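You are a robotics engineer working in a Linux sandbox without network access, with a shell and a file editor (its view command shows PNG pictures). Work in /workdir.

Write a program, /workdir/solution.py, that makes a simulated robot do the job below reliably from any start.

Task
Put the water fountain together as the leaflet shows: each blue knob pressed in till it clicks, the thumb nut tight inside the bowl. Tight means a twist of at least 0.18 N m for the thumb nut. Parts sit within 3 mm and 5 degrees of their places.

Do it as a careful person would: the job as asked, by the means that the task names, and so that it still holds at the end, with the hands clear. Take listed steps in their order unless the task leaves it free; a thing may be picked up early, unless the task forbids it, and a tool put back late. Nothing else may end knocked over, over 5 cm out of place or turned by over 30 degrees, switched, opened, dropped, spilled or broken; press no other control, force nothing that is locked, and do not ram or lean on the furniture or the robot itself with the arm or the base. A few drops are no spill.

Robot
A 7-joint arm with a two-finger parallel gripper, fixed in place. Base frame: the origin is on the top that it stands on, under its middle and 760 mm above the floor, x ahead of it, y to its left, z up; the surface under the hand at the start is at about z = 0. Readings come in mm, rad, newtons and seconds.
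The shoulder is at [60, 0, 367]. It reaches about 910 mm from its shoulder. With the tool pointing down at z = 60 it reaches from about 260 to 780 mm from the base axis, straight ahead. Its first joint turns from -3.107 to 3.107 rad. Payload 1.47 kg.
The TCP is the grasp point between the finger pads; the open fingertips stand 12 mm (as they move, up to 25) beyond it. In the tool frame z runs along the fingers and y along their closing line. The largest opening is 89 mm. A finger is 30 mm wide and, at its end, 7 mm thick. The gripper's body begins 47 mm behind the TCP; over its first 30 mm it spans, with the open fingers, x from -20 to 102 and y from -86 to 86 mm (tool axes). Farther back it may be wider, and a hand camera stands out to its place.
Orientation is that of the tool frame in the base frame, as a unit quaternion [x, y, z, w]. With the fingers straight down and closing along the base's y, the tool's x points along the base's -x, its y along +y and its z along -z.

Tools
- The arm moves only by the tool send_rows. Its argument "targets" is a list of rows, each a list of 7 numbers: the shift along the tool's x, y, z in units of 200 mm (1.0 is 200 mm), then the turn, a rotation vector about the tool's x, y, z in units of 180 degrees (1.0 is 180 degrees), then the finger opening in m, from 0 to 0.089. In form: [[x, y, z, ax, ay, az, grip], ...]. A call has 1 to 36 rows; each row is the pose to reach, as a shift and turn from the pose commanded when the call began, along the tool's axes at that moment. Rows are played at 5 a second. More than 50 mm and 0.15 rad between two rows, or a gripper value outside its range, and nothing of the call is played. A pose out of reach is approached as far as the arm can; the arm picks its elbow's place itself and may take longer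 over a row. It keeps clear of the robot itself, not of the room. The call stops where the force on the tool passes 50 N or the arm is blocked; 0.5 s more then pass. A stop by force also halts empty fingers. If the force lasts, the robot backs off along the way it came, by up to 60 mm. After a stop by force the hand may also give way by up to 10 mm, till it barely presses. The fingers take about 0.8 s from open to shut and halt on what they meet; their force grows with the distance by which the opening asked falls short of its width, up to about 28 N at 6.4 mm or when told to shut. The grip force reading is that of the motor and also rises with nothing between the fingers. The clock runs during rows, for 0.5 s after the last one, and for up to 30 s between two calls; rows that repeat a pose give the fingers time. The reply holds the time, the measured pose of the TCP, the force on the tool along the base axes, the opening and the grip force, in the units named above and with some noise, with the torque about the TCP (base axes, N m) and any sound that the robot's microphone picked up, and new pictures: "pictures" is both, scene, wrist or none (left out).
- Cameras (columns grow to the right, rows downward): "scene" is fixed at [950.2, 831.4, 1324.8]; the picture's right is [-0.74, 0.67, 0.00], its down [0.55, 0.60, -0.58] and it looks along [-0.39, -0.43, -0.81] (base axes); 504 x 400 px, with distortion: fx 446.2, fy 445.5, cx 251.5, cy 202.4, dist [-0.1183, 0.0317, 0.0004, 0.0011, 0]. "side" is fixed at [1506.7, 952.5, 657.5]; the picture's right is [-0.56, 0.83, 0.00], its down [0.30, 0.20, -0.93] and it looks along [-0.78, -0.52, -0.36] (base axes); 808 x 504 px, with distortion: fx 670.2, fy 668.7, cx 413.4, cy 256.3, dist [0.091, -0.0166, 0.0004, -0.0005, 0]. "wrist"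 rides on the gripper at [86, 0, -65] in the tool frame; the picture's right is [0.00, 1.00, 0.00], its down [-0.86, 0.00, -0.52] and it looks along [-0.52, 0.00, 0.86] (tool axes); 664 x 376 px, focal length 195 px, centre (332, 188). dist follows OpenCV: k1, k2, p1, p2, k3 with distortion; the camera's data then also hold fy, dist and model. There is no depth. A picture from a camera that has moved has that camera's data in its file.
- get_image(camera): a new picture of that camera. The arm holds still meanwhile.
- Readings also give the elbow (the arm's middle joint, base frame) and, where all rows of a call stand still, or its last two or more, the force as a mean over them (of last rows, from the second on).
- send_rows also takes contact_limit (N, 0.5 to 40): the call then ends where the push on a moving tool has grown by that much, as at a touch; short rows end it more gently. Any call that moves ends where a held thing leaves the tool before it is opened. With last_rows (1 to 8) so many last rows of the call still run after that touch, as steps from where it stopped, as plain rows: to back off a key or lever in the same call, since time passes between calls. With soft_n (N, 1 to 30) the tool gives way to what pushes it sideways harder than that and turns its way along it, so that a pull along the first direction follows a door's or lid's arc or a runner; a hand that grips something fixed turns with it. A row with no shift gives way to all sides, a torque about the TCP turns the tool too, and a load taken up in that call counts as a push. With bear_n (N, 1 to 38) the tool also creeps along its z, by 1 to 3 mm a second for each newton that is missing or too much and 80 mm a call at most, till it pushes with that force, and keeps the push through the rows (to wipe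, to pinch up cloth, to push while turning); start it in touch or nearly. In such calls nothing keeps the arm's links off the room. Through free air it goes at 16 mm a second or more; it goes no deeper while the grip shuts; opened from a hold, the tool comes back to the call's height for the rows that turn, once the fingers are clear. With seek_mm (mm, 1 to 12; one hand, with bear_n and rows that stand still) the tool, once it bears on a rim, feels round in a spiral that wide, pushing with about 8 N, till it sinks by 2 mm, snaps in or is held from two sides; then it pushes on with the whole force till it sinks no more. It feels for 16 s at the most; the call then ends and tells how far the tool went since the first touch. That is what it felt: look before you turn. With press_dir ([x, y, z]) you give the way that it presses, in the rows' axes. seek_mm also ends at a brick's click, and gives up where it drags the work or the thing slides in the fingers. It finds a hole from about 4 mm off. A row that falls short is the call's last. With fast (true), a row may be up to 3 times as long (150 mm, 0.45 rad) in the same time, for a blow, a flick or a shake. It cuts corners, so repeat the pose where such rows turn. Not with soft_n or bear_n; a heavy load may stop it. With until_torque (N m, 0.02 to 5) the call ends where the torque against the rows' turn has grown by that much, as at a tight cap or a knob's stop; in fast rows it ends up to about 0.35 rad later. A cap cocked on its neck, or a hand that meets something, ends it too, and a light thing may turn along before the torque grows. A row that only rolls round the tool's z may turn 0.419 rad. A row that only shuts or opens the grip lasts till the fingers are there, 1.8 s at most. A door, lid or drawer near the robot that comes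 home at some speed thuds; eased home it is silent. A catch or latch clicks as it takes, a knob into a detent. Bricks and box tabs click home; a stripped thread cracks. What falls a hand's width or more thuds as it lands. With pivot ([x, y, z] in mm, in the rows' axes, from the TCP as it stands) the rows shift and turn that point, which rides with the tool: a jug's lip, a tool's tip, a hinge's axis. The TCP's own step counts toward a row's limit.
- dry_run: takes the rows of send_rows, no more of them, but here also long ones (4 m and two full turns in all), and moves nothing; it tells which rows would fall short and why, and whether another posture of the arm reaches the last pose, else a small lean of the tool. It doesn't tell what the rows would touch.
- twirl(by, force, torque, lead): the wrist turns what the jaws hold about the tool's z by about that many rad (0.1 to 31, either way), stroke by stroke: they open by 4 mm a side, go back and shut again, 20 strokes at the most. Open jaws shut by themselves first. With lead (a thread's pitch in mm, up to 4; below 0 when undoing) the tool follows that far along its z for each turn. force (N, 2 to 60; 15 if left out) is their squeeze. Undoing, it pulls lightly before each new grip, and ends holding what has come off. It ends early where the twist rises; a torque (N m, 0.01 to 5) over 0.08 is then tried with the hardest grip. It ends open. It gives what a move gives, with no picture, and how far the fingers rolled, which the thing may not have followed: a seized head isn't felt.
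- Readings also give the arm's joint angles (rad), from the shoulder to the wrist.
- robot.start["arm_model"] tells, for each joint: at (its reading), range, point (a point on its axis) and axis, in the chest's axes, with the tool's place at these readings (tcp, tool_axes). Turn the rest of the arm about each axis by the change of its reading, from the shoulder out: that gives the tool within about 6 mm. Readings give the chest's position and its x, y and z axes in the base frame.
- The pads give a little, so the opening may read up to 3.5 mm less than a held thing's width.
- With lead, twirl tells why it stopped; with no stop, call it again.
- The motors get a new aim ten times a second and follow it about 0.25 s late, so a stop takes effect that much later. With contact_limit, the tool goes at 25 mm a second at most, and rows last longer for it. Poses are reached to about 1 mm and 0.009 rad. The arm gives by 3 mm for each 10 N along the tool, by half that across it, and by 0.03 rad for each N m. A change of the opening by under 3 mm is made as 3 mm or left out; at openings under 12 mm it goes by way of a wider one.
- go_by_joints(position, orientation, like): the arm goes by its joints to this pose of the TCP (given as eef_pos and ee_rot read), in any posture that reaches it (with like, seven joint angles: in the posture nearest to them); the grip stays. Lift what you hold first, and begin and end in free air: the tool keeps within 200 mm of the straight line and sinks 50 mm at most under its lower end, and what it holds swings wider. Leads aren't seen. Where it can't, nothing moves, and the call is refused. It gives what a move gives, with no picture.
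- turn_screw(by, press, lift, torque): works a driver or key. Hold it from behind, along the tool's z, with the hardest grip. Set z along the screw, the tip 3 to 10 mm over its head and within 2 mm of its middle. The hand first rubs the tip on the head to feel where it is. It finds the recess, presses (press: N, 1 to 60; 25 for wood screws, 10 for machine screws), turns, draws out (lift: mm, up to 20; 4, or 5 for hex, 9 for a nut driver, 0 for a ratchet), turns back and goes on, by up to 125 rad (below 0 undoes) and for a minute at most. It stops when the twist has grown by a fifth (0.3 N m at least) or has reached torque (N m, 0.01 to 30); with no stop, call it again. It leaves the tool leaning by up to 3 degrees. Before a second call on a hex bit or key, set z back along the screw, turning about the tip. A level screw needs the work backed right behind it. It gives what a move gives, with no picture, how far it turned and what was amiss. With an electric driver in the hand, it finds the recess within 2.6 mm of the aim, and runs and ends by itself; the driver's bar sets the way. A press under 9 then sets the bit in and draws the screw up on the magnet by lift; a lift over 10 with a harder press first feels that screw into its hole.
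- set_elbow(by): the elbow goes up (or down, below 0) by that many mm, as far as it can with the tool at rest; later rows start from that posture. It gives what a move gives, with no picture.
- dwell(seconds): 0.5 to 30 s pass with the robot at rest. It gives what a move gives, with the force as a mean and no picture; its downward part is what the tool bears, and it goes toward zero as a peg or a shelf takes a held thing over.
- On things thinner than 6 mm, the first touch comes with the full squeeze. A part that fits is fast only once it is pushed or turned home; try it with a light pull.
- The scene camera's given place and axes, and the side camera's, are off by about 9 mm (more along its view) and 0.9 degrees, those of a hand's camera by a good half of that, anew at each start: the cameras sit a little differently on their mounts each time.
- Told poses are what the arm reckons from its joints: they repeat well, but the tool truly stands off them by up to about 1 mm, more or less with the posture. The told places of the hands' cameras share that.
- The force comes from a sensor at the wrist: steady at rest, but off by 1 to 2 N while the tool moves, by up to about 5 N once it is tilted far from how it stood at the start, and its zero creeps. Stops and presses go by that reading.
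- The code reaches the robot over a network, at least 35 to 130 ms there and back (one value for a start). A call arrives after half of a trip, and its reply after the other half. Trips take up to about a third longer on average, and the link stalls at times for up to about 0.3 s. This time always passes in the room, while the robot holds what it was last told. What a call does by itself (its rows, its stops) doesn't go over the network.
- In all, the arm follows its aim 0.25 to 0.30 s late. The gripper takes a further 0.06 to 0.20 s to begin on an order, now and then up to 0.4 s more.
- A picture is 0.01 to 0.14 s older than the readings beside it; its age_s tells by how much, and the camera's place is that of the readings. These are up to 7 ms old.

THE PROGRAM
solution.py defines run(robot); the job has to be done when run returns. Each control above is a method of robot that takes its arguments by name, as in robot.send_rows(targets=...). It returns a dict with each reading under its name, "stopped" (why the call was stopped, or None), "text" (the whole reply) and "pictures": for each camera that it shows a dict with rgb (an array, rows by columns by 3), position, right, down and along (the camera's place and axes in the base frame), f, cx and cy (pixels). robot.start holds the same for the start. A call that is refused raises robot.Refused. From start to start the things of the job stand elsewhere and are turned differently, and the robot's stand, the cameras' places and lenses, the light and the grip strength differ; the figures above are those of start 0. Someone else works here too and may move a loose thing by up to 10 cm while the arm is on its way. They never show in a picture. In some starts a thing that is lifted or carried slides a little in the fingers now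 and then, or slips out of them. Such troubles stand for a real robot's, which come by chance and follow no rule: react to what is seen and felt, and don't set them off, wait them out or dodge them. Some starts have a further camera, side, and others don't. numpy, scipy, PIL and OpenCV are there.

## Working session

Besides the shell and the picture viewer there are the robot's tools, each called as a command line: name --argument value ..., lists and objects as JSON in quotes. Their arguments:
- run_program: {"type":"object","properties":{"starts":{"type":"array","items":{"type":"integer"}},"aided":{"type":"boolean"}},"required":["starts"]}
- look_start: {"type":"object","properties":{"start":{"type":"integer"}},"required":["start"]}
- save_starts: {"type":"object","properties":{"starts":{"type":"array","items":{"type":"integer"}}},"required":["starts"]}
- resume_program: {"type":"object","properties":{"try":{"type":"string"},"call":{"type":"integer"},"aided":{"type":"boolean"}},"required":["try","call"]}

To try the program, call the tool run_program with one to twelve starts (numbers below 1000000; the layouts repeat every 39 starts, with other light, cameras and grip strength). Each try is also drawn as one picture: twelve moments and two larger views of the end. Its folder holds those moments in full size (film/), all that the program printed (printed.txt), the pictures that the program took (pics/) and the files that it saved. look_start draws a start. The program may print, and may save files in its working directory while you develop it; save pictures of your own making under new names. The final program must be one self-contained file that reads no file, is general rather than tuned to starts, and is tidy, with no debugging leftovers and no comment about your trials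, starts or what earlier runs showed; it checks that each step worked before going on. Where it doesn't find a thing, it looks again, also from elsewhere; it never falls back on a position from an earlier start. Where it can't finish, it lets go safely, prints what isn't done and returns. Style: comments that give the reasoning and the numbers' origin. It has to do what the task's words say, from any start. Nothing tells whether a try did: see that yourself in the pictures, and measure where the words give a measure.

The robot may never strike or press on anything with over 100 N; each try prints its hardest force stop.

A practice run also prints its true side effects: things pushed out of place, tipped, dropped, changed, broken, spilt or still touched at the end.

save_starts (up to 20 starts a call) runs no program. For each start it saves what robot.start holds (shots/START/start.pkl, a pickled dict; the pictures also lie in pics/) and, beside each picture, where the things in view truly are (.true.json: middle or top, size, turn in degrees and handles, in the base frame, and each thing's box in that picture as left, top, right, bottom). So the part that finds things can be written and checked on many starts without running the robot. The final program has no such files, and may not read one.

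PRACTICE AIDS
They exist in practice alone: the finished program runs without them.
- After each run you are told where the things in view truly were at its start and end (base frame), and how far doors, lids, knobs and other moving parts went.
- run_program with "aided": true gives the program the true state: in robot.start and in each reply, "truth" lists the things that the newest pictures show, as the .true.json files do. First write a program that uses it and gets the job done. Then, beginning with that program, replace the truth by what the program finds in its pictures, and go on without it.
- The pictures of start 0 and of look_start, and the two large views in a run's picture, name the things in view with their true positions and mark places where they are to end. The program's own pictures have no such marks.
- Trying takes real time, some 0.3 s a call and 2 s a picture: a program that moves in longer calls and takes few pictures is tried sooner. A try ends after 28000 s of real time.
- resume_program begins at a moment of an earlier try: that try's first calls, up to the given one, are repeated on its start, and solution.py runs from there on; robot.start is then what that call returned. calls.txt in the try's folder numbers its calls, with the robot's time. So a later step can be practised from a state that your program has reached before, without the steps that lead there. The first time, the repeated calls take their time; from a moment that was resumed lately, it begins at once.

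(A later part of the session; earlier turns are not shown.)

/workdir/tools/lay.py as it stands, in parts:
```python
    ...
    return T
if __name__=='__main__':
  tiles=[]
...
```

```bash
cd /workdir; mkdir -p dev; cat > dev/base0.py <<'E'
import numpy as np, pickle, os, time
from scipy.spatial.transform import Rotation as Ro
np.set_printoptions(precision=2,suppress=True,linewidth=200)
def down(yaw, tilt=0.0):
    """tool x horizontal azimuth yaw (deg); tilt>0 turns tool z toward tool x"""
    c,s=np.cos(np.radians(yaw)),np.sin(np.radians(yaw))
    R=np.array([[c,s,0],[s,-c,0],[0,0,-1.]])
    return R@Ro.from_rotvec([0,np.radians(tilt),0]).as_matrix()
CAMP=np.array([86.3,0,-64.6]); 
class Arm:
    def __init__(s,robot):
        s.r=robot; s.take(robot.start); s.grip=0.089; s.shots=[]
    def take(s,d):
        if 'eef_pos' in d:
            s.d=d; s.p=np.array(d['eef_pos'],float); s.R=Ro.from_quat(d['ee_rot']).as_matrix(); s.q=np.array(d['joint angles'])
        return d
    def rows(s,p,R,grip=None,step=40,astep=0.12,hold=0):
        if grip is not None: s.grip=grip/1000
        dp=s.R.T@(np.array(p,float)-s.p); dr=Ro.from_matrix(s.R.T@R).as_rotvec()
        n=int(max(1,np.ceil(np.linalg.norm(dp)/step),np.ceil(np.linalg.norm(dr)/astep)))
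        return [[*(dp*min(1,k/n)/200),*(dr*min(1,k/n)/np.pi),s.grip] for k in range(1,n+1+hold)]
    def move(s,p,R=None,grip=None,step=40,astep=0.12,hold=0,**kw):
        if R is None: R=s.R
        while True:
            rows=s.rows(p,R,grip,step,astep,hold)
            d=s.take(s.r.send_rows(targets=[list(map(float,r)) for r in rows[:36]],**kw))
            if len(rows)<=36 or d['stopped']: break
        if d['stopped']: print('STOP',d['stopped'])
        return d
    def joints(s,p,R,like=None):
        kw={} if like is None else dict(like=list(map(float,like)))
        return s.take(s.r.go_by_joints(position=list(map(float,p)),orientation=list(map(float,Ro.from_matrix(R).as_quat())),**kw))
    def shot(s,tag,cam='wrist'):
        d=s.r.get_image(camera=cam); s.take(d)
        s.shots.append(dict(tag=tag,cam=cam,pic=d['pictures'][cam],p=s.p.copy(),R=s.R.copy(),q=s.q.copy(),width=s.d['width'],truth=d.get('truth')))
        pickle.dump(s.shots,open('shots.pkl','wb'))
        return d
    def look(s,target,yaw,dist,tilt=31.1,tag=''):
        R=down(yaw,tilt); al=R@np.array([-.517,0,.856])
        p=np.array(target)-al*dist-R@CAMP
        s.move(p,R,hold=1); s.shot(tag)
        print(tag,'err',s.p-p,np.degrees(Ro.from_matrix(s.R.T@R).as_rotvec()),s.q)
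E
cat > solution.py <<'E'
import sys,os; sys.path.insert(0,'/workdir/dev')
from base0 import *
def run(robot):
    print(os.getcwd(), os.cpu_count(), robot.start.keys())
    a=Arm(robot)
    T={t['name']:t for t in robot.start['truth']}
    print(robot.start['truth'][0])
    d=a.joints([400,200,350],down(0),like=[0.46,0,0,2.1,0,1.0,0.46]); print(d['text'])
    d=a.shot('a'); print(d.keys(), d['text'])
    f=T['fountain foot']['centre']
    a.look([f[0],f[1],160],0,200,tag='foot_top')
    a.look([f[0],f[1],160],0,100,tag='foot_top2')
    a.look([f[0],f[1],130],0,90,tilt=0,tag='foot_ob') if False else None
    a.move(a.p+[0,0,100])
    c=T['tap cross']['centre']
    a.look([c[0],c[1],38],0,260,tag='cross0')
    a.look([c[0],c[1],38],0,130,tag='cross1')
    a.move(a.p+[0,0,150])
    c=T['glass bowl']['centre']
    a.look([c[0],c[1],0],-30,300,tilt=15,tag='bowl0')
    a.look([c[0],c[1],0],-30,180,tilt=20,tag='bowl1')
    a.move(a.p+[0,0,150])
    c=T['thumb nut']['centre']
    a.look([c[0],c[1],16],-50,200,tag='nut0')
    a.look([c[0],c[1],16],-50,120,tag='nut1')
    c=T['cork washer']['centre']
    a.look([c[0],c[1],8],-50,120,tag='washer')
    a.move(a.p+[0,0,300])
    a.look([300,380,12],50,400,tag='knobs0')
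    a.look([300,380,12],90,170,tag='knobs1')
    a.move(a.p+[0,0,100])
    c=T['ice sieve']['centre']
    a.look([c[0],c[1],16],50,150,tag='sieve')
    a.move(a.p+[0,0,200])
    a.look([110,620,133],-9,330,tilt=-15,tag='leaf')
E
```

```text
(no output)
```

run_program --starts '[0]' --aided true

```text
start 0: the program ran to its end; ended at 40 s after 34 calls; force stops 0; side effects: none; picture: runs/003_start0/film.png
truly, at the start (base frame, mm): fountain foot middle [387.0, 197.0, 80.0], turned 84.0 degrees; tap cross middle [453.0, -10.0, 19.0], turned 145.0 degrees; cork washer middle [429.0, -339.0, 4.0], turned 143.0 degrees; glass bowl middle [245.0, -130.0, 38.0], turned 90.0 degrees; ice sieve middle [381.0, 531.0, 16.0], turned 94.0 degrees; domed lid middle [430.0, 362.0, 33.0], turned 90.0 degrees; tap knob middle [258.0, 335.0, 12.0], turned 32.0 degrees; tap knob middle [329.0, 379.0, 12.0], turned 123.0 degrees; tap knob middle [270.0, 382.0, 12.0], turned 82.0 degrees; tap knob middle [269.0, 426.0, 12.0], turned -180.0 degrees; thumb nut middle [337.0, -244.0, 16.0], turned -141.0 degrees; knob holder middle [271.0, 544.0, 10.0], turned -178.0 degrees; leaflet middle [87.0, 621.0, 133.0], turned 81.0 degrees
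truly, at the end (base frame, mm): fountain foot middle [387.0, 197.0, 80.0], turned 84.0 degrees; tap cross middle [453.0, -10.0, 19.0], turned 145.0 degrees; cork washer middle [429.0, -339.0, 4.0], turned 143.0 degrees; glass bowl middle [245.0, -130.0, 38.0], turned 91.0 degrees; ice sieve middle [381.0, 531.0, 16.0], turned 94.0 degrees; domed lid middle [430.0, 362.0, 33.0], turned 90.0 degrees; tap knob middle [258.0, 335.0, 12.0], turned 32.0 degrees; tap knob middle [329.0, 379.0, 12.0], turned 123.0 degrees; tap knob middle [270.0, 382.0, 12.0], turned 82.0 degrees; tap knob middle [269.0, 426.0, 12.0], turned -180.0 degrees; thumb nut middle [337.0, -244.0, 16.0], turned -141.0 degrees; knob holder middle [271.0, 544.0, 10.0], turned -178.0 degrees; leaflet middle [87.0, 621.0, 133.0], turned 81.0 degrees
/workdir/runs/003_start0 2 dict_keys(['stopped', 'text', 't', 'eef_pos', 'ee_rot', 'contact_force', 'moment', 'width', 'finger_force', 'joint angles', 'elbow', 'chest position', 'chest axes', 'truth', 'pictures', 'arm_model'])
{'name': 'fountain foot', 'centre': [387.0, 197.0, 80.0], 'size': [144.0, 144.0, 160.0], 'yaw': 84.0, 'tilt': 0, 'foot_top_z': [0.0, 160.0]}
t: 3.5
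eef_pos: [400.3, 199.7, 350.1]
ee_rot: [1.0, 0.001, 0.002, 0.001]
contact_force: [0.4, 0.2, -0.2]
moment: [-0.03, 0.07, 0.0]
width: 88.7
finger_force: 0.0
joint angles: [0.51, -0.265, 0.021, 2.251, 0.002, 1.155, 0.527]
elbow: [35.8, -12.2, 663.9]
chest position: [0.0, 0.2, 367.1]
chest axes: [[1.0, 0.0, 0.0], [0.0, 1.0, 0.0], [0.0, 0.0, 1.0]]
dict_keys(['stopped', 'text', 'taken', 'truth', 'pictures']) taken
foot_top err [-0.68  0.9   0.59] [ 0.17  0.14 -0.19] [ 0.37 -0.61  0.4   2.93 -0.35  0.41  1.05]
foot_top2 err [ 0.27  0.   -0.31] [-0.25 -0.11  0.05] [ 0.16 -0.15  0.43  2.82 -1.58  0.23  2.13]
cross0 err [ 0.79 -0.4  -0.51] [-0.39 -0.    0.13] [-0.52 -0.23  0.16  2.95 -1.17 -0.24  0.86]
cross1 err [-0.24 -0.3   0.49] [ 0.3 -0.   0.2] [-0.45  0.6   0.43  2.92  0.21 -0.89 -0.34]
bowl0 err [ 1.23 -0.04 -1.36] [-0.42  0.12  0.02] [-0.19 -1.06 -0.74  3.15 -0.86  0.8   0.41]
bowl1 err [ 29.9  -17.63  94.6 ] [-0.39  4.02  0.2 ] [ 0.1  -1.63 -1.32  3.16 -1.48  1.4   0.65]
nut0 err [ 0.68  1.34 -0.91] [-0.03  0.12  0.16] [ 0.47 -1.4  -1.81  2.97 -2.32  1.19  1.33]
nut1 err [ 1.01 -1.6   3.29] [-0.3   0.69 -0.24] [ 0.62 -1.43 -2.13  2.84 -2.62  1.14  1.43]
washer err [-1.09  0.5  -1.11] [ 0.11 -0.59 -0.06] [ 0.91 -1.6  -2.    2.45 -2.48  1.15  1.33]
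knobs0 err [-1.79 -0.62 -0.81] [ 0.1   0.18 -0.03] [ 1.98 -0.78 -0.91  2.67 -1.17  0.75  1.01]
knobs1 err [ 0.2  -0.06 -0.61] [-0.17 -0.    0.29] [ 2.66 -0.94 -2.19  2.44 -1.98  0.2   0.58]
sieve err [-0.    0.28 -0.21] [-0.39  0.08 -0.01] [ 3.06 -1.35 -1.96  2.05 -2.13  0.92  1.35]
leaf err [ 85.77 -76.84 -43.53] [ -7.12 -32.81  47.4 ] [ 3.06 -1.08 -1.54  1.94 -1.44  1.22  1.27]
```

```bash
cd /workdir; ls runs/003_start0 runs/003_start0/pics | head -60; cat runs/003_start0/calls.txt | head -8; cat > tools/mont.py <<'E'
import sys,pickle,cv2,numpy as np
def mont(ims,cols,out='/tmp/a.png',k=1):
    ims=[cv2.resize(i,None,fx=k,fy=k,interpolation=cv2.INTER_CUBIC) if k!=1 else i for i in ims]
    h=max(i.shape[0] for i in ims);w=max(i.shape[1] for i in ims)
    rows=(len(ims)+cols-1)//cols
    o=np.zeros((rows*h,cols*w,3),np.uint8)
    for n,i in enumerate(ims):
        if i.ndim==2: i=np.dstack([i]*3)
        o[n//cols*h:n//cols*h+i.shape[0],n%cols*w:n%cols*w+i.shape[1]]=i
    cv2.imwrite(out,o)
if __name__=='__main__':
    S=pickle.load(open(sys.argv[1]+'/shots.pkl','rb'))
    sel=sys.argv[4:]
    ims=[]
    for n,s in enumerate(S):
        if sel and s['tag'] not in sel and str(n) not in sel: continue
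        im=s['pic']['rgb'][:,:,::-1].copy(); cv2.putText(im,f"{n} {s['tag']}",(3,14),0,0.5,(0,255,255)); ims.append(im)
    mont(ims,int(sys.argv[2]),k=float(sys.argv[3]))
E
python3 tools/mont.py runs/003_start0 3 1 1 2 3 4 5 6 7 8 9 10 11 12
```

```text
runs/003_start0:
calls.txt
film
film.png
pics
printed.txt
shots.pkl
solution.py

runs/003_start0/pics:
000_scene.json
000_scene.png
000_side.json
000_side.png
000_wrist.json
000_wrist.png
002_wrist.json
002_wrist.png
005_wrist.json
005_wrist.png
007_wrist.json
007_wrist.png
011_wrist.json
011_wrist.png
013_wrist.json
013_wrist.png
017_wrist.json
017_wrist.png
019_wrist.json
019_wrist.png
022_wrist.json
022_wrist.png
025_wrist.json
025_wrist.png
027_wrist.json
027_wrist.png
031_wrist.json
031_wrist.png
033_wrist.json
033_wrist.png
037_wrist.json
037_wrist.png
040_wrist.json
040_wrist.png
1 3.5 s go_by_joints
2 3.6 s get_image
3 5.4 s send_rows
4 5.5 s get_image
5 7.4 s send_rows
6 7.4 s get_image
7 8.9 s send_rows
8 10.9 s send_rows
```

View /tmp/a.png

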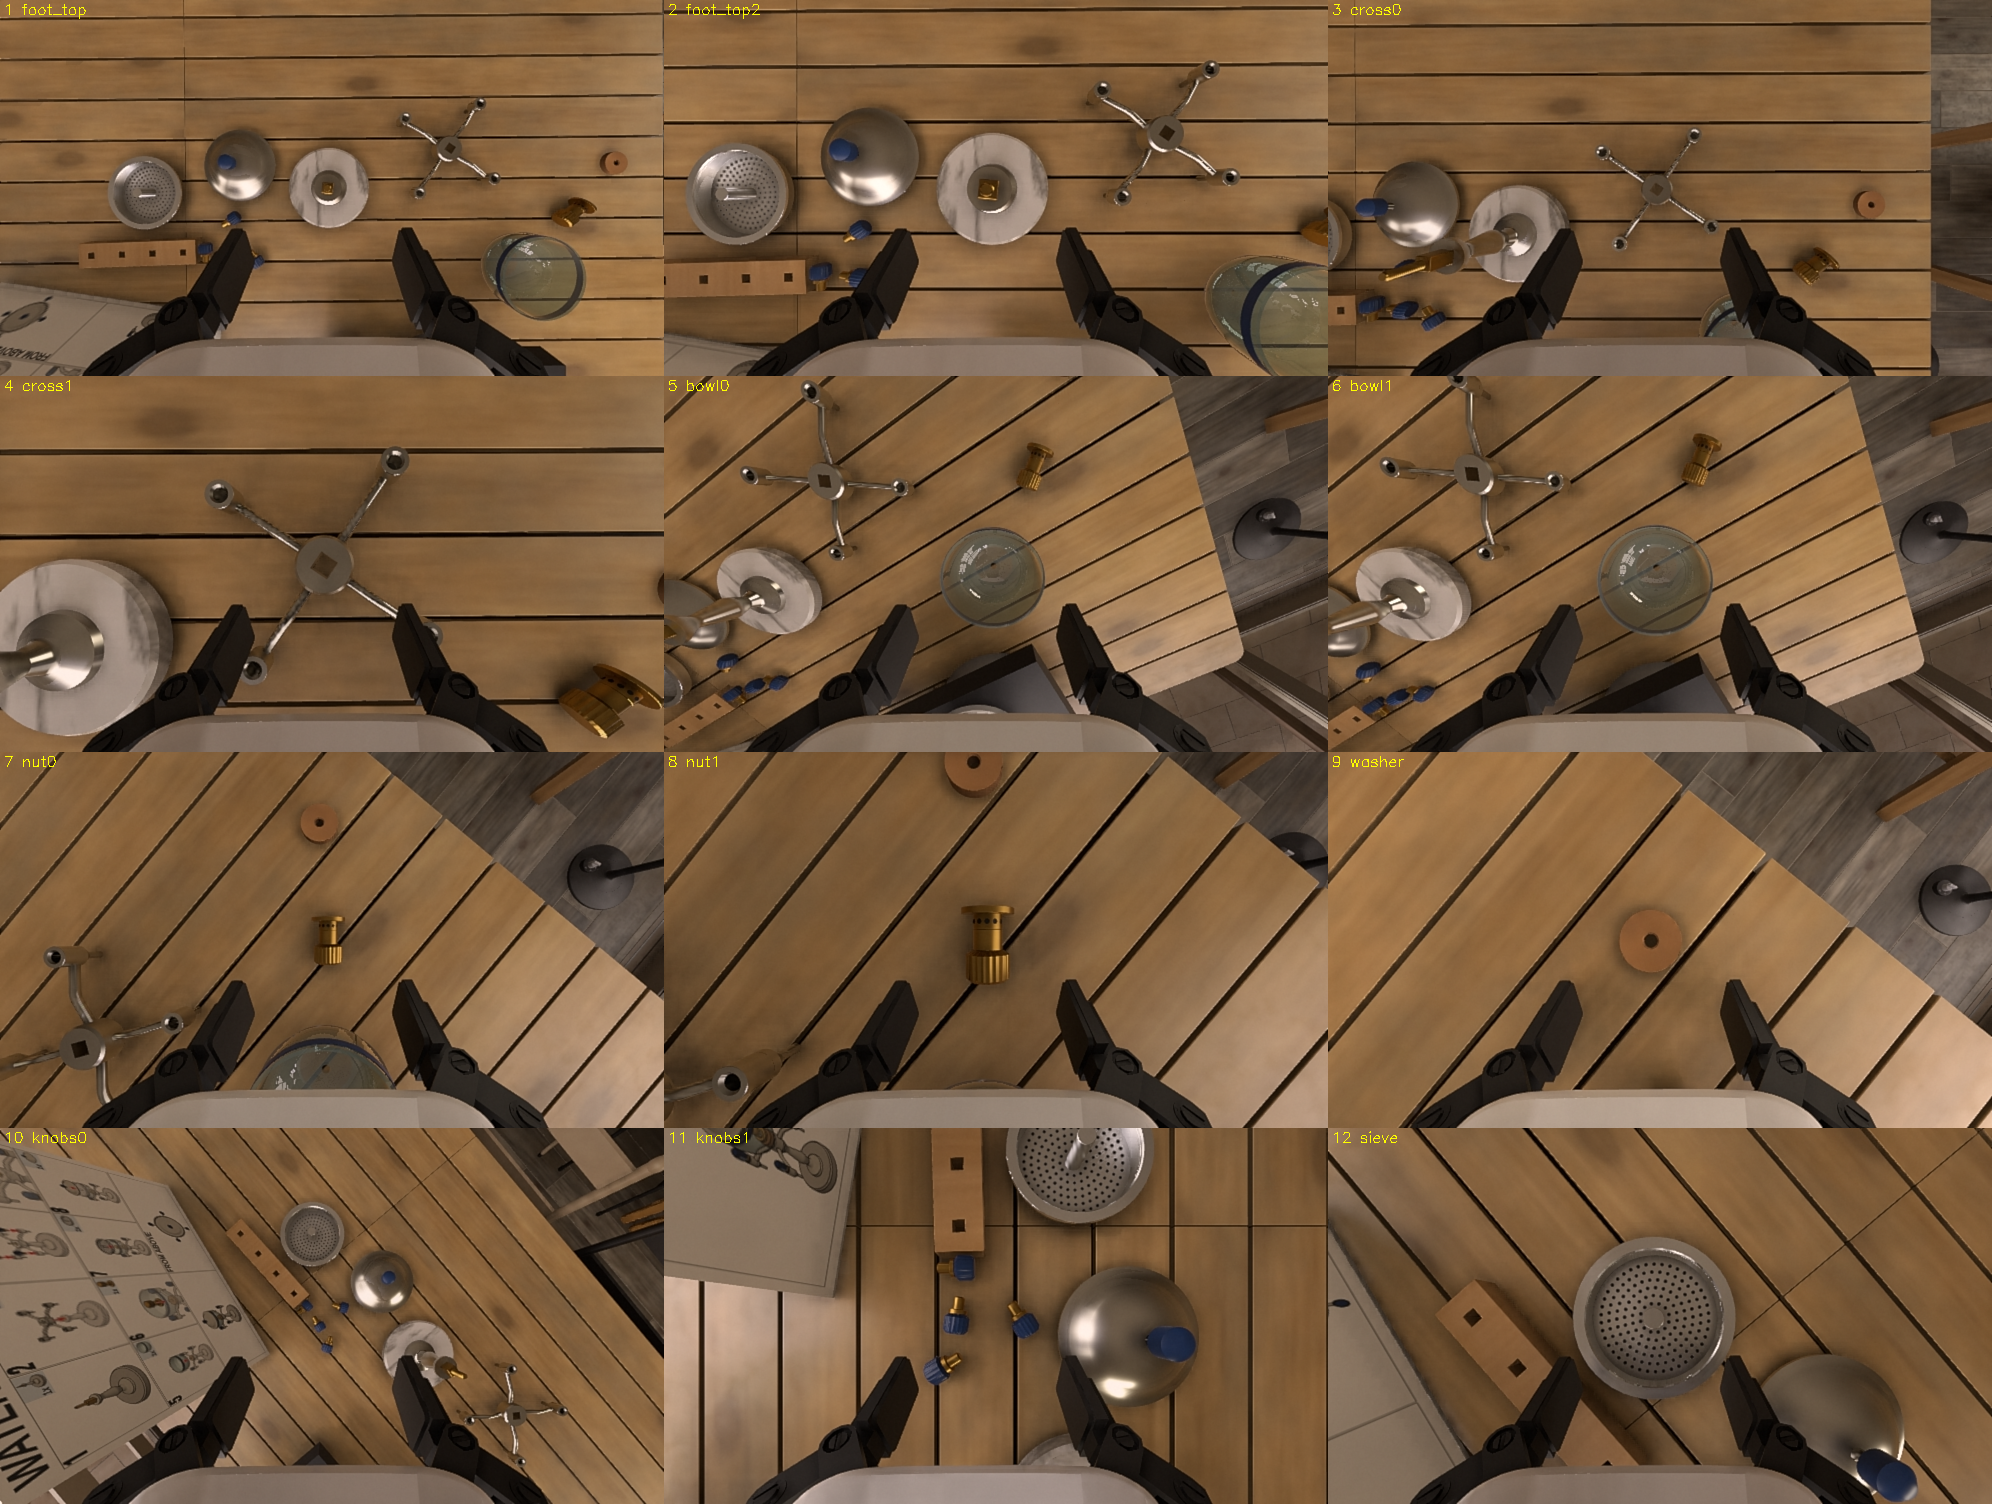

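```bash
cd /workdir; python3 -c "
import sys; sys.path.insert(0,'tools')
from mont import *
S=pickle.load(open('runs/003_start0/shots.pkl','rb'))
g=lambda n,x,y,r:cv2.resize(S[n]['pic']['rgb'][y-r:y+r,x-r:x+r,::-1],(600,600),interpolation=cv2.INTER_CUBIC)
mont([g(2,326,188,40),g(4,325,188,40),g(4,220,118,25),g(8,324,192,50),g(11,310,205,65),g(6,326,200,65)],3)
"
```

```text
(no output)
```

View /tmp/a.png

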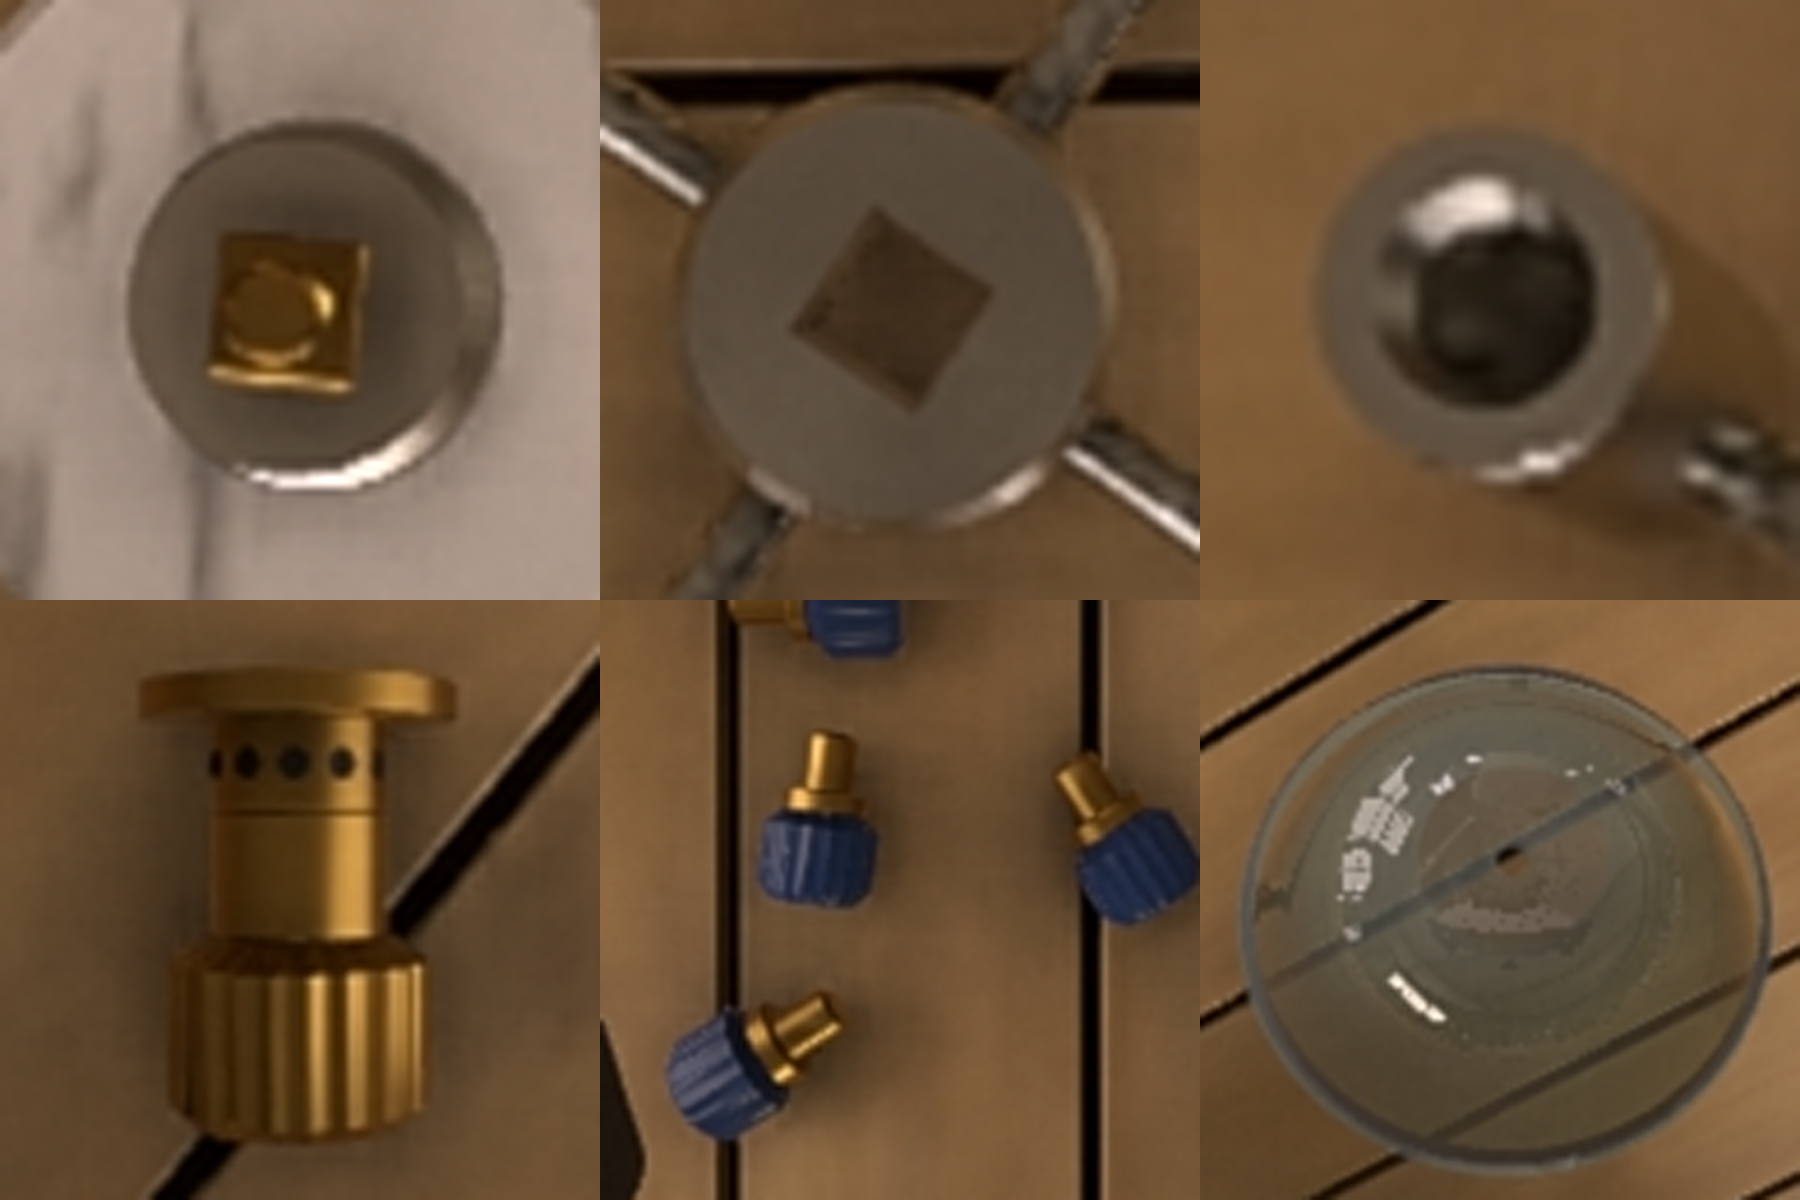

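```bash
cd /workdir; cat > /tmp/k.py <<'E'
import pickle,numpy as np
from scipy.spatial.transform import Rotation as Ro
np.set_printoptions(precision=2,suppress=True,linewidth=200)
def fk(m,q,chest):
    R=np.eye(3);t=np.zeros(3);P=[];A=[]
    for i in range(7):
        a=np.array(m['axis'][i]);a=a/np.linalg.norm(a);p=np.array(m['point'][i])
        P.append(R@p+t+chest);A.append(R@a)
        Q=Ro.from_rotvec(a*(q[i]-m['at'][i])).as_matrix()
        t=t+R@(p-Q@p);R=R@Q
    return R@m['tcp']+t+chest,R@np.array(m['tool_axes']).T,np.array(P),np.array(A)
d=pickle.load(open('shots/0/start.pkl','rb'));m=d['arm_model'];ch=np.array(d['chest position'])
for s in pickle.load(open('runs/003_start0/shots.pkl','rb')):
    p,R,P,A=fk(m,s['q'],ch);print(p-s['p'],np.degrees(Ro.from_matrix(R.T@s['R']).as_rotvec()), s['R'].T@(s['pic']['position']-s['p']), s['pic']['age_s'])
p,R,P,A=fk(m,[0,0,0,0,0,0,0],ch);print(p,R,P,A,sep='\n')
p,R,P,A=fk(m,[0,0,0,2,0,1.14,0],ch);print(p,R,P,A,sep='\n')
d=pickle.load(open('shots/5/start.pkl','rb'));m=d['arm_model'];ch=np.array(d['chest position'])
p,R,P,A=fk(m,[0,0,0,0,0,0,0],ch);print(p,R,P,A,sep='\n')
E
python3 /tmp/k.py; python3 -c "
import cv2,sys
sys.path.insert(0,'tools')
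from mont import *
mont([cv2.imread(f'shots/{s}/pics/000_side.png') for s in (6,13,22,28)],2,k=1.2)"
```

```text
[ 0.12  0.25 -0.43] [0.06 0.1  0.03] [ 86.46   0.3  -64.45] 0.03
[-0.29 -0.14 -0.25] [0.07 0.01 0.09] [ 86.23   0.31 -64.42] 0.049
[0.01 0.08 0.13] [-0.09  0.04 -0.1 ] [ 86.03   0.49 -64.8 ] 0.038
[-0.58  0.41 -0.49] [ 0.09  0.13 -0.02] [ 86.23   0.35 -64.53] 0.048
[0.38 0.07 0.32] [-0.02 -0.09  0.05] [ 85.84   0.64 -64.65] 0.028
[0.07 0.51 0.24] [-0.01  0.04  0.05] [ 86.44   0.74 -64.58] 0.021
[0.03 0.36 0.03] [ 0.07 -0.05  0.06] [ 86.58   0.09 -64.56] 0.022
[-0.21 -0.41  0.27] [ 0.06 -0.02  0.07] [ 86.8    0.5  -64.41] 0.045
[-0.58 -0.53 -0.36] [0.18 0.01 0.02] [ 86.58   0.37 -64.45] 0.029
[-0.25  0.08  0.31] [ 0.09 -0.03 -0.08] [ 86.59   0.46 -64.65] 0.037
[ 0.75 -0.11  0.36] [-0.03  0.06 -0.09] [ 85.91   0.55 -64.64] 0.033
[ 0.45 -0.1  -0.24] [ 0.07  0.05 -0.  ] [ 85.99  -0.15 -64.91] 0.019
[-0.89  0.11 -0.2 ] [-0.11 -0.02  0.08] [ 85.66   0.55 -65.07] 0.048
[-0.03  0.14  0.31] [-0.04 -0.   -0.07] [ 85.74   0.35 -64.81] 0.023
[ -40.93    0.13 1249.49]
[[-1. -0.  0.]
 [ 0. -1.  0.]
 [ 0.  0.  1.]]
[[  60.      0.2   367.1 ]
 [  60.      0.2   367.1 ]
 [  60.04    0.21  660.09]
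 [ 112.53    0.17  660.16]
 [  35.03    0.21 1002.71]
 [  35.03    0.21 1002.71]
 [ -40.88    0.2  1099.69]]
[[ 0.  0.  1.]
 [ 0.  1.  0.]
 [-0. -0.  1.]
 [ 0.  1. -0.]
 [ 0.  0.  1.]
 [ 0.  1. -0.]
 [ 0.  0.  1.]]
[532.61   0.07 341.42]
[[ 1.  0.  0.]
 [ 0. -1. -0.]
 [ 0.  0. -1.]]
[[ 60.     0.2  367.1 ]
 [ 60.     0.2  367.1 ]
 [ 60.04   0.21 660.09]
 [112.53   0.17 660.16]
 [456.26   0.17 588.09]
 [456.26   0.17 588.09]
 [532.32   0.15 491.22]]
[[ 0.    0.    1.  ]
 [ 0.    1.    0.  ]
 [-0.   -0.    1.  ]
 [ 0.    1.   -0.  ]
 [ 0.91  0.   -0.42]
 [ 0.    1.    0.  ]
 [ 0.   -0.   -1.  ]]
[ -41.15    0.09 1249.37]
[[-1. -0.  0.]
 [ 0. -1. -0.]
 [ 0. -0.  1.]]
[[  59.9     0.1   367.  ]
 [  59.9     0.1   367.  ]
 [  59.87    0.08  660.03]
 [ 112.35    0.09  660.03]
 [  34.88    0.07 1002.55]
 [  34.88    0.07 1002.55]
 [ -41.12    0.06 1099.57]]
[[ 0.  0.  1.]
 [ 0.  1.  0.]
 [ 0. -0.  1.]
 [ 0.  1.  0.]
 [ 0. -0.  1.]
 [ 0.  1.  0.]
 [ 0. -0.  1.]]
```

View /tmp/a.png

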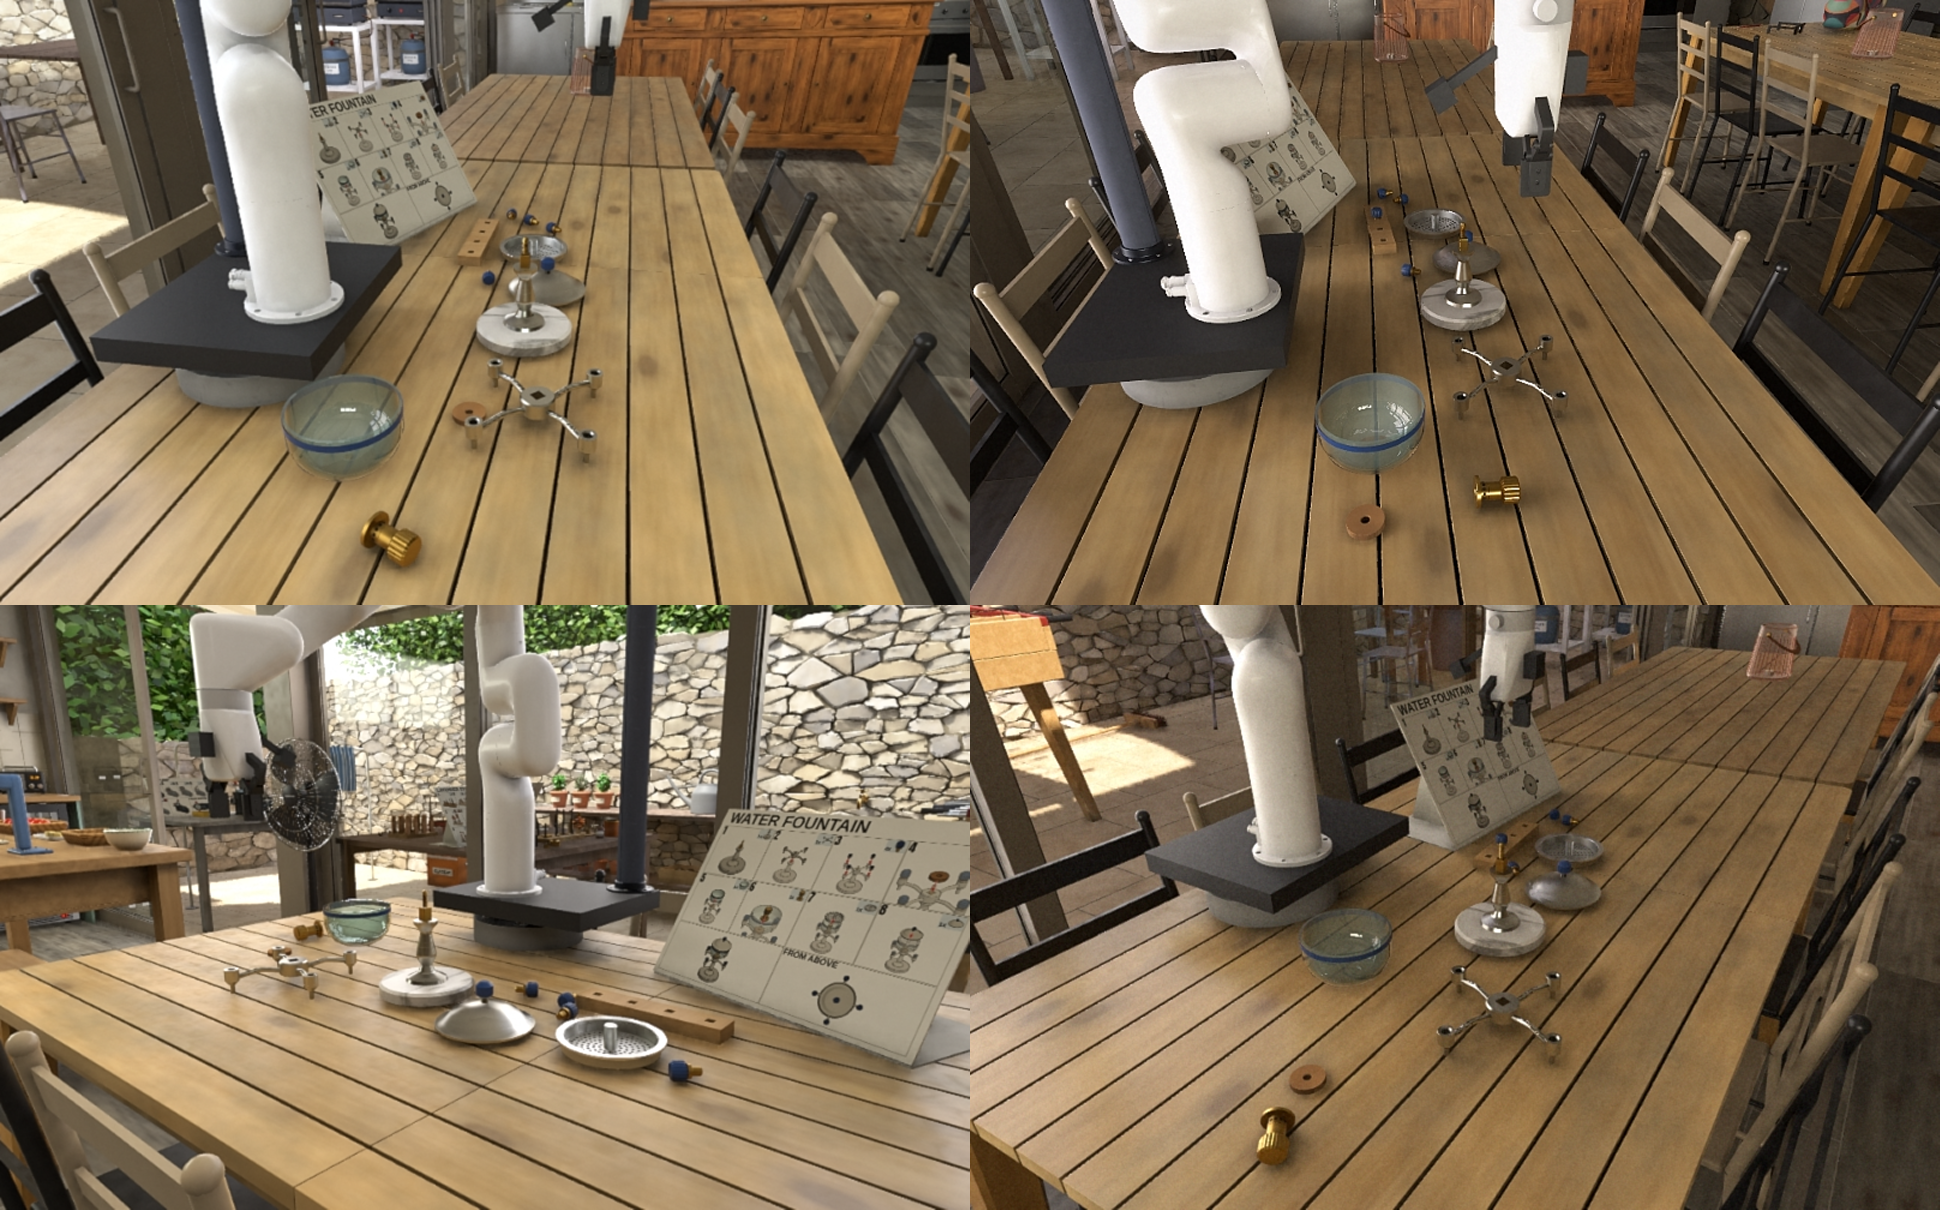

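```bash
cd /workdir; cat > dev/kin0.py <<'E'
import numpy as np
from scipy.spatial.transform import Rotation as Ro
class Kin:
    def __init__(s,start):
        m=start['arm_model']
        s.at=np.array(m['at']); s.lo,s.hi=np.array(m['range']).T
        s.point=np.array(m['point'])+start['chest position']; s.tcp=np.array(m['tcp'])+start['chest position']
        s.axis=np.array(m['axis']); s.axis/=np.linalg.norm(s.axis,axis=1)[:,None]
        s.axes=Ro.from_matrix(np.array(m['tool_axes']).T).as_matrix()
        s.K=np.array([np.cross(np.eye(3),a) for a in s.axis])
    def fk(s,q):
        q=np.atleast_2d(q); n=len(q); R=np.tile(np.eye(3),(n,1,1)); t=np.zeros((n,3)); P=[];A=[]
        for i in range(7):
            P.append(R@s.point[i]+t); A.append(R@s.axis[i])
            d=(q[:,i]-s.at[i])[:,None,None]
            R=R@(np.eye(3)+np.sin(d)*s.K[i]+(1-np.cos(d))*(s.K[i]@s.K[i]))
            t=P[-1]-R@s.point[i]
        return R@s.tcp+t,R@s.axes,np.stack(P,1),np.stack(A,1)
    def ik(s,p,R,q,steps=60,pull=0.15):
        q=np.array(np.atleast_2d(q),float)
        for k in range(steps):
            tp,tR,P,A=s.fk(q)
            e=np.hstack([(p-tp)/300,Ro.from_matrix(R@tR.transpose(0,2,1)).as_rotvec()])
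            J=np.concatenate([np.cross(A,tp[:,None]-P)/300,A],2).transpose(0,2,1)
            Ji=J.transpose(0,2,1)@np.linalg.inv(J@J.transpose(0,2,1)+2e-4*np.eye(6))
            want=np.zeros_like(q)
            if k<steps-8:
                want[:,2]=-pull*q[:,2]
                want+=0.5*(np.clip(q,s.lo+.35,s.hi-.35)-q)*(pull>0)
            dq=(Ji@(e-(J@want[...,None])[...,0])[...,None])[...,0]+want
            dq/=np.maximum(1,np.abs(dq).max(1,keepdims=True)/0.35)
            q=np.clip(q+dq,s.lo+.02,s.hi-.02)
        tp,tR,P,A=s.fk(q)
        ok=(np.linalg.norm(p-tp,axis=1)<1)&(Ro.from_matrix(R@tR.transpose(0,2,1)).magnitude()<.01)
        return q,ok
    def solve(s,p,R):
        az=np.arctan2(p[1],p[0]-60)
        seeds=np.array([[az,0,0,2.2,q5,1.0,q7] for q5 in(-1.3,0,1.3) for q7 in(-2,0,2)])
        q,ok=s.ik(np.array(p,float),R,seeds)
        cost=q[:,2]**2+.15*q[:,4]**2+.05*q[:,6]**2+1e3*~ok+(q[:,5]<0)*.3
        i=cost.argmin(); return q[i],ok[i]
E
cat >> dev/base0.py <<'E'
from kin0 import Kin
def _go(s,p,R):
    if not hasattr(s,'kin'): s.kin=Kin(s.r.start if 'arm_model' in s.r.start else pickle.load(open('/workdir/shots/0/start.pkl','rb')))
    q,ok=s.kin.solve(np.array(p,float),R)
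    try:
        s.joints(p,R,like=q)
    except s.r.Refused as e:
        print('refused',p,ok,q,e); return False
    return True
Arm.go=_go
def _snap(s,tag,pictures='wrist',n=2):
    d=s.take(s.r.send_rows(targets=[[0,0,0,0,0,0,s.grip]]*n,pictures=pictures))
    for c,pic in d['pictures'].items():
        s.shots.append(dict(tag=tag,cam=c,pic=pic,p=s.p.copy(),R=s.R.copy(),q=s.q.copy(),width=s.d['width'],truth=d.get('truth')))
    pickle.dump(s.shots,open('shots.pkl','wb'))
    return d
Arm.snap=_snap
def _view(s,target,yaw,dist,tilt,tag):
    R=down(yaw,tilt); al=R@np.array([-.517,0,.856])
    p=np.array(target)-al*dist-R@CAMP
    if s.go(p,R):
        s.snap(tag); print(tag,s.p,'err',s.p-p,np.degrees(Ro.from_matrix(s.R.T@R).as_rotvec()),s.q)
Arm.view=_view
E
cat > solution.py <<'E'
import sys,os; sys.path.insert(0,'/workdir/dev')
from base0 import *
def run(robot):
    a=Arm(robot)
    T={t['name']:t for t in robot.start['truth']}
    for k,(x,y,yaw,dist,tilt) in enumerate([(400,0,0,420,20),(380,400,45,420,20),(350,-250,-40,420,20),(450,0,-90,420,20),(450,100,90,420,20),(550,0,150,400,20),(580,0,90,200,10),(580,0,0,200,10),(580,0,-90,200,10),(620,0,-150,200,0)]):
        a.view([x,y,0],yaw,dist,tilt,'cal%d'%k)
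    a.move(a.p+[0,0,200])
    for yaw in (0,-90):
        a.go([300,-480,330],down(yaw)); 
        for g in (89,50,23,0):
            a.move(a.p,grip=g,hold=3); a.shot('hand%d_%d'%(yaw,g),'side'); a.snap('f%d'%g)
    a.move(a.p,grip=89)
    # profiles
    f=T['fountain foot']['centre']
    a.go([600,f[1],330],down(0,-50))
    a.view([f[0],f[1],130],0,200,-45,'footside')
    a.view([f[0],f[1],140],0,130,-50,'footside2')
    a.move(a.p+[50,0,100])
    f=T['tap cross']['centre']
    a.view([f[0],f[1],20],0,220,-25,'crossside')
    a.move(a.p+[50,0,100])
    f=T['domed lid']['centre']
    a.view([f[0],f[1],40],0,200,-25,'lidside')
    f=T['ice sieve']['centre']
    a.view([f[0],f[1],20],0,200,-25,'sieveside')
    a.move(a.p+[0,0,250])
    a.go([500,-200,330],down(0))
    f=T['glass bowl']['centre']
    a.view([f[0],f[1],40],-60,220,-25,'bowlside')
    a.move(a.p+[0,0,250])
    a.go([400,300,400],down(0))
    a.view([110,540,133],-9,350,-30,'leaf')
    a.view([110,540,133],-9,250,-30,'leaf2')
E
```

```text
(no output)
```

run_program --starts '[13]' --aided true

```text
start 13: the program ran to its end; ended at 110 s after 71 calls; force stops 0; side effects: none; picture: runs/004_start13/film.png
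truly, at the start (base frame, mm): fountain foot middle [400.0, 90.0, 80.0], turned 90.0 degrees; tap cross middle [431.0, -126.0, 19.0], turned 129.0 degrees; cork washer middle [234.0, -339.0, 4.0], turned 75.0 degrees; glass bowl middle [245.0, -230.0, 38.0], turned 90.0 degrees; ice sieve middle [385.0, 425.0, 16.0], turned 90.0 degrees; domed lid middle [430.0, 262.0, 33.0], turned 90.0 degrees; tap knob middle [287.0, 613.0, 12.0], turned 13.0 degrees; tap knob middle [321.0, 219.0, 12.0], turned -25.0 degrees; tap knob middle [264.0, 449.0, 25.0], turned 95.0 degrees; tap knob middle [319.0, 567.0, 12.0], turned -159.0 degrees; thumb nut middle [381.0, -326.0, 16.0], turned 89.0 degrees
truly, at the end (base frame, mm): fountain foot middle [400.0, 90.0, 80.0], turned 90.0 degrees; tap cross middle [431.0, -126.0, 19.0], turned 129.0 degrees; cork washer middle [234.0, -339.0, 4.0], turned 75.0 degrees; glass bowl middle [245.0, -230.0, 38.0], turned 90.0 degrees; ice sieve middle [385.0, 425.0, 16.0], turned 90.0 degrees; domed lid middle [430.0, 262.0, 33.0], turned 90.0 degrees; tap knob middle [287.0, 613.0, 12.0], turned 13.0 degrees; tap knob middle [321.0, 219.0, 12.0], turned -25.0 degrees; tap knob middle [264.0, 449.0, 25.0], turned 95.0 degrees; tap knob middle [319.0, 567.0, 12.0], turned -159.0 degrees; thumb nut middle [381.0, -326.0, 16.0], turned 89.0 degrees; leaflet middle [55.0, 541.0, 133.0], turned 69.0 degrees; knob holder middle [267.0, 422.0, 10.0], turned -175.0 degrees
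cal0 [422.7  -0.1 321.6] err [ 0.62 -0.1  -0.28] [ 0.   -0.04  0.  ] [-0.   -0.62  0.    2.73  0.    0.68 -0.  ]
cal1 [395.6 415.8 321.8] err [-0.01  0.19 -0.08] [-0.09  0.14 -0.16] [ 0.81  0.    0.09  2.17 -0.07  0.62  0.17]
cal2 [ 367.1 -264.3  321.6] err [ 0.19 -0.11 -0.28] [0.   0.15 0.  ] [-0.69 -0.44 -0.02  2.6  -0.01  0.63 -0.01]
cal3 [450.4 -22.1 322. ] err [ 0.4  -0.02  0.12] [ 0.01  0.13 -0.08] [ 0.07 -0.23  0.05  2.32 -0.37  1.12  1.87]
cal4 [449.6 122.3 321.7] err [-0.4   0.22 -0.18] [ 0.17  0.13 -0.05] [ 0.2  -0.24 -0.06  2.35  0.39  1.02 -1.63]
cal5 [533.9   8.9 302.5] err [-0.32 -0.21  0.24] [ 0.   -0.04 -0.02] [-0.06  0.29  0.    1.72  0.15  1.45 -2.72]
cal6 [580.1  -1.3 108. ] err [0.1  0.37 0.05] [-0.15 -0.06 -0.09] [-0.1   0.52  0.05  2.02  0.26  0.63 -1.84]
cal7 [578.2  -0.6 107.7] err [-0.13 -0.6  -0.25] [-0.11 -0.1  -0.01] [ 0.    0.45 -0.    2.22  0.01  0.3  -0.01]
cal8 [580.3   1.6 108. ] err [ 0.3  -0.07  0.05] [-0.01  0.1   0.08] [ 0.08  0.52 -0.03  2.02 -0.27  0.62  1.85]
cal9 [605.4  -8.8 106.4] err [ 0.21 -0.25 -0.2 ] [-0.14  0.08 -0.09] [ 0.05  0.58 -0.07  1.93  0.06  0.63  2.56]
refused [600, 90.0, 330] False [0.1  1.05 0.01 0.56 0.11 2.39 0.15] it found no way there; nothing moved
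footside [487.5  89.9 193.4] err [ 0.03 -0.1   0.11] [ 0.02 -0.18 -0.26] [0.14 0.7  0.01 1.49 0.1  1.73 0.13]
footside2 [423.8  89.9 184.8] err [ 0.31 -0.1   0.17] [-0.2  -0.31 -0.16] [0.14 0.59 0.02 1.74 0.12 1.67 0.13]
crossside [ 507.9 -125.8  120. ] err [-0.26  0.2  -0.53] [-0.14  0.18 -0.09] [-0.21  0.61 -0.02  1.79 -0.09  1.17 -0.17]
lidside [490.3 262.  129. ] err [-0.25  0.   -0.39] [ 0.09  0.18 -0.14] [0.45 0.68 0.01 1.65 0.2  1.22 0.36]
sieveside [445.4 425.2 109.3] err [-0.15  0.2  -0.09] [ 0.09  0.18 -0.14] [0.72 0.89 0.   1.34 0.3  1.26 0.58]
bowlside [ 283.9 -296.5  140.6] err [0.32 0.32 0.07] [0.08 0.05 0.13] [-0.92  0.32 -0.03  2.19  0.06  1.06  0.06]
leaf [307.1 508.7 288.7] err [ 0.09 -0.1  -0.49] [0.1  0.11 0.19] [ 0.94  0.54 -0.02  1.44  0.47  1.44  0.95]
leaf2 [220.3 522.4 241.5] err [-0.22 -0.1   0.59] [0.07 0.11 0.08] [1.05 0.47 0.04 1.71 0.51 1.2  1.  ]
```

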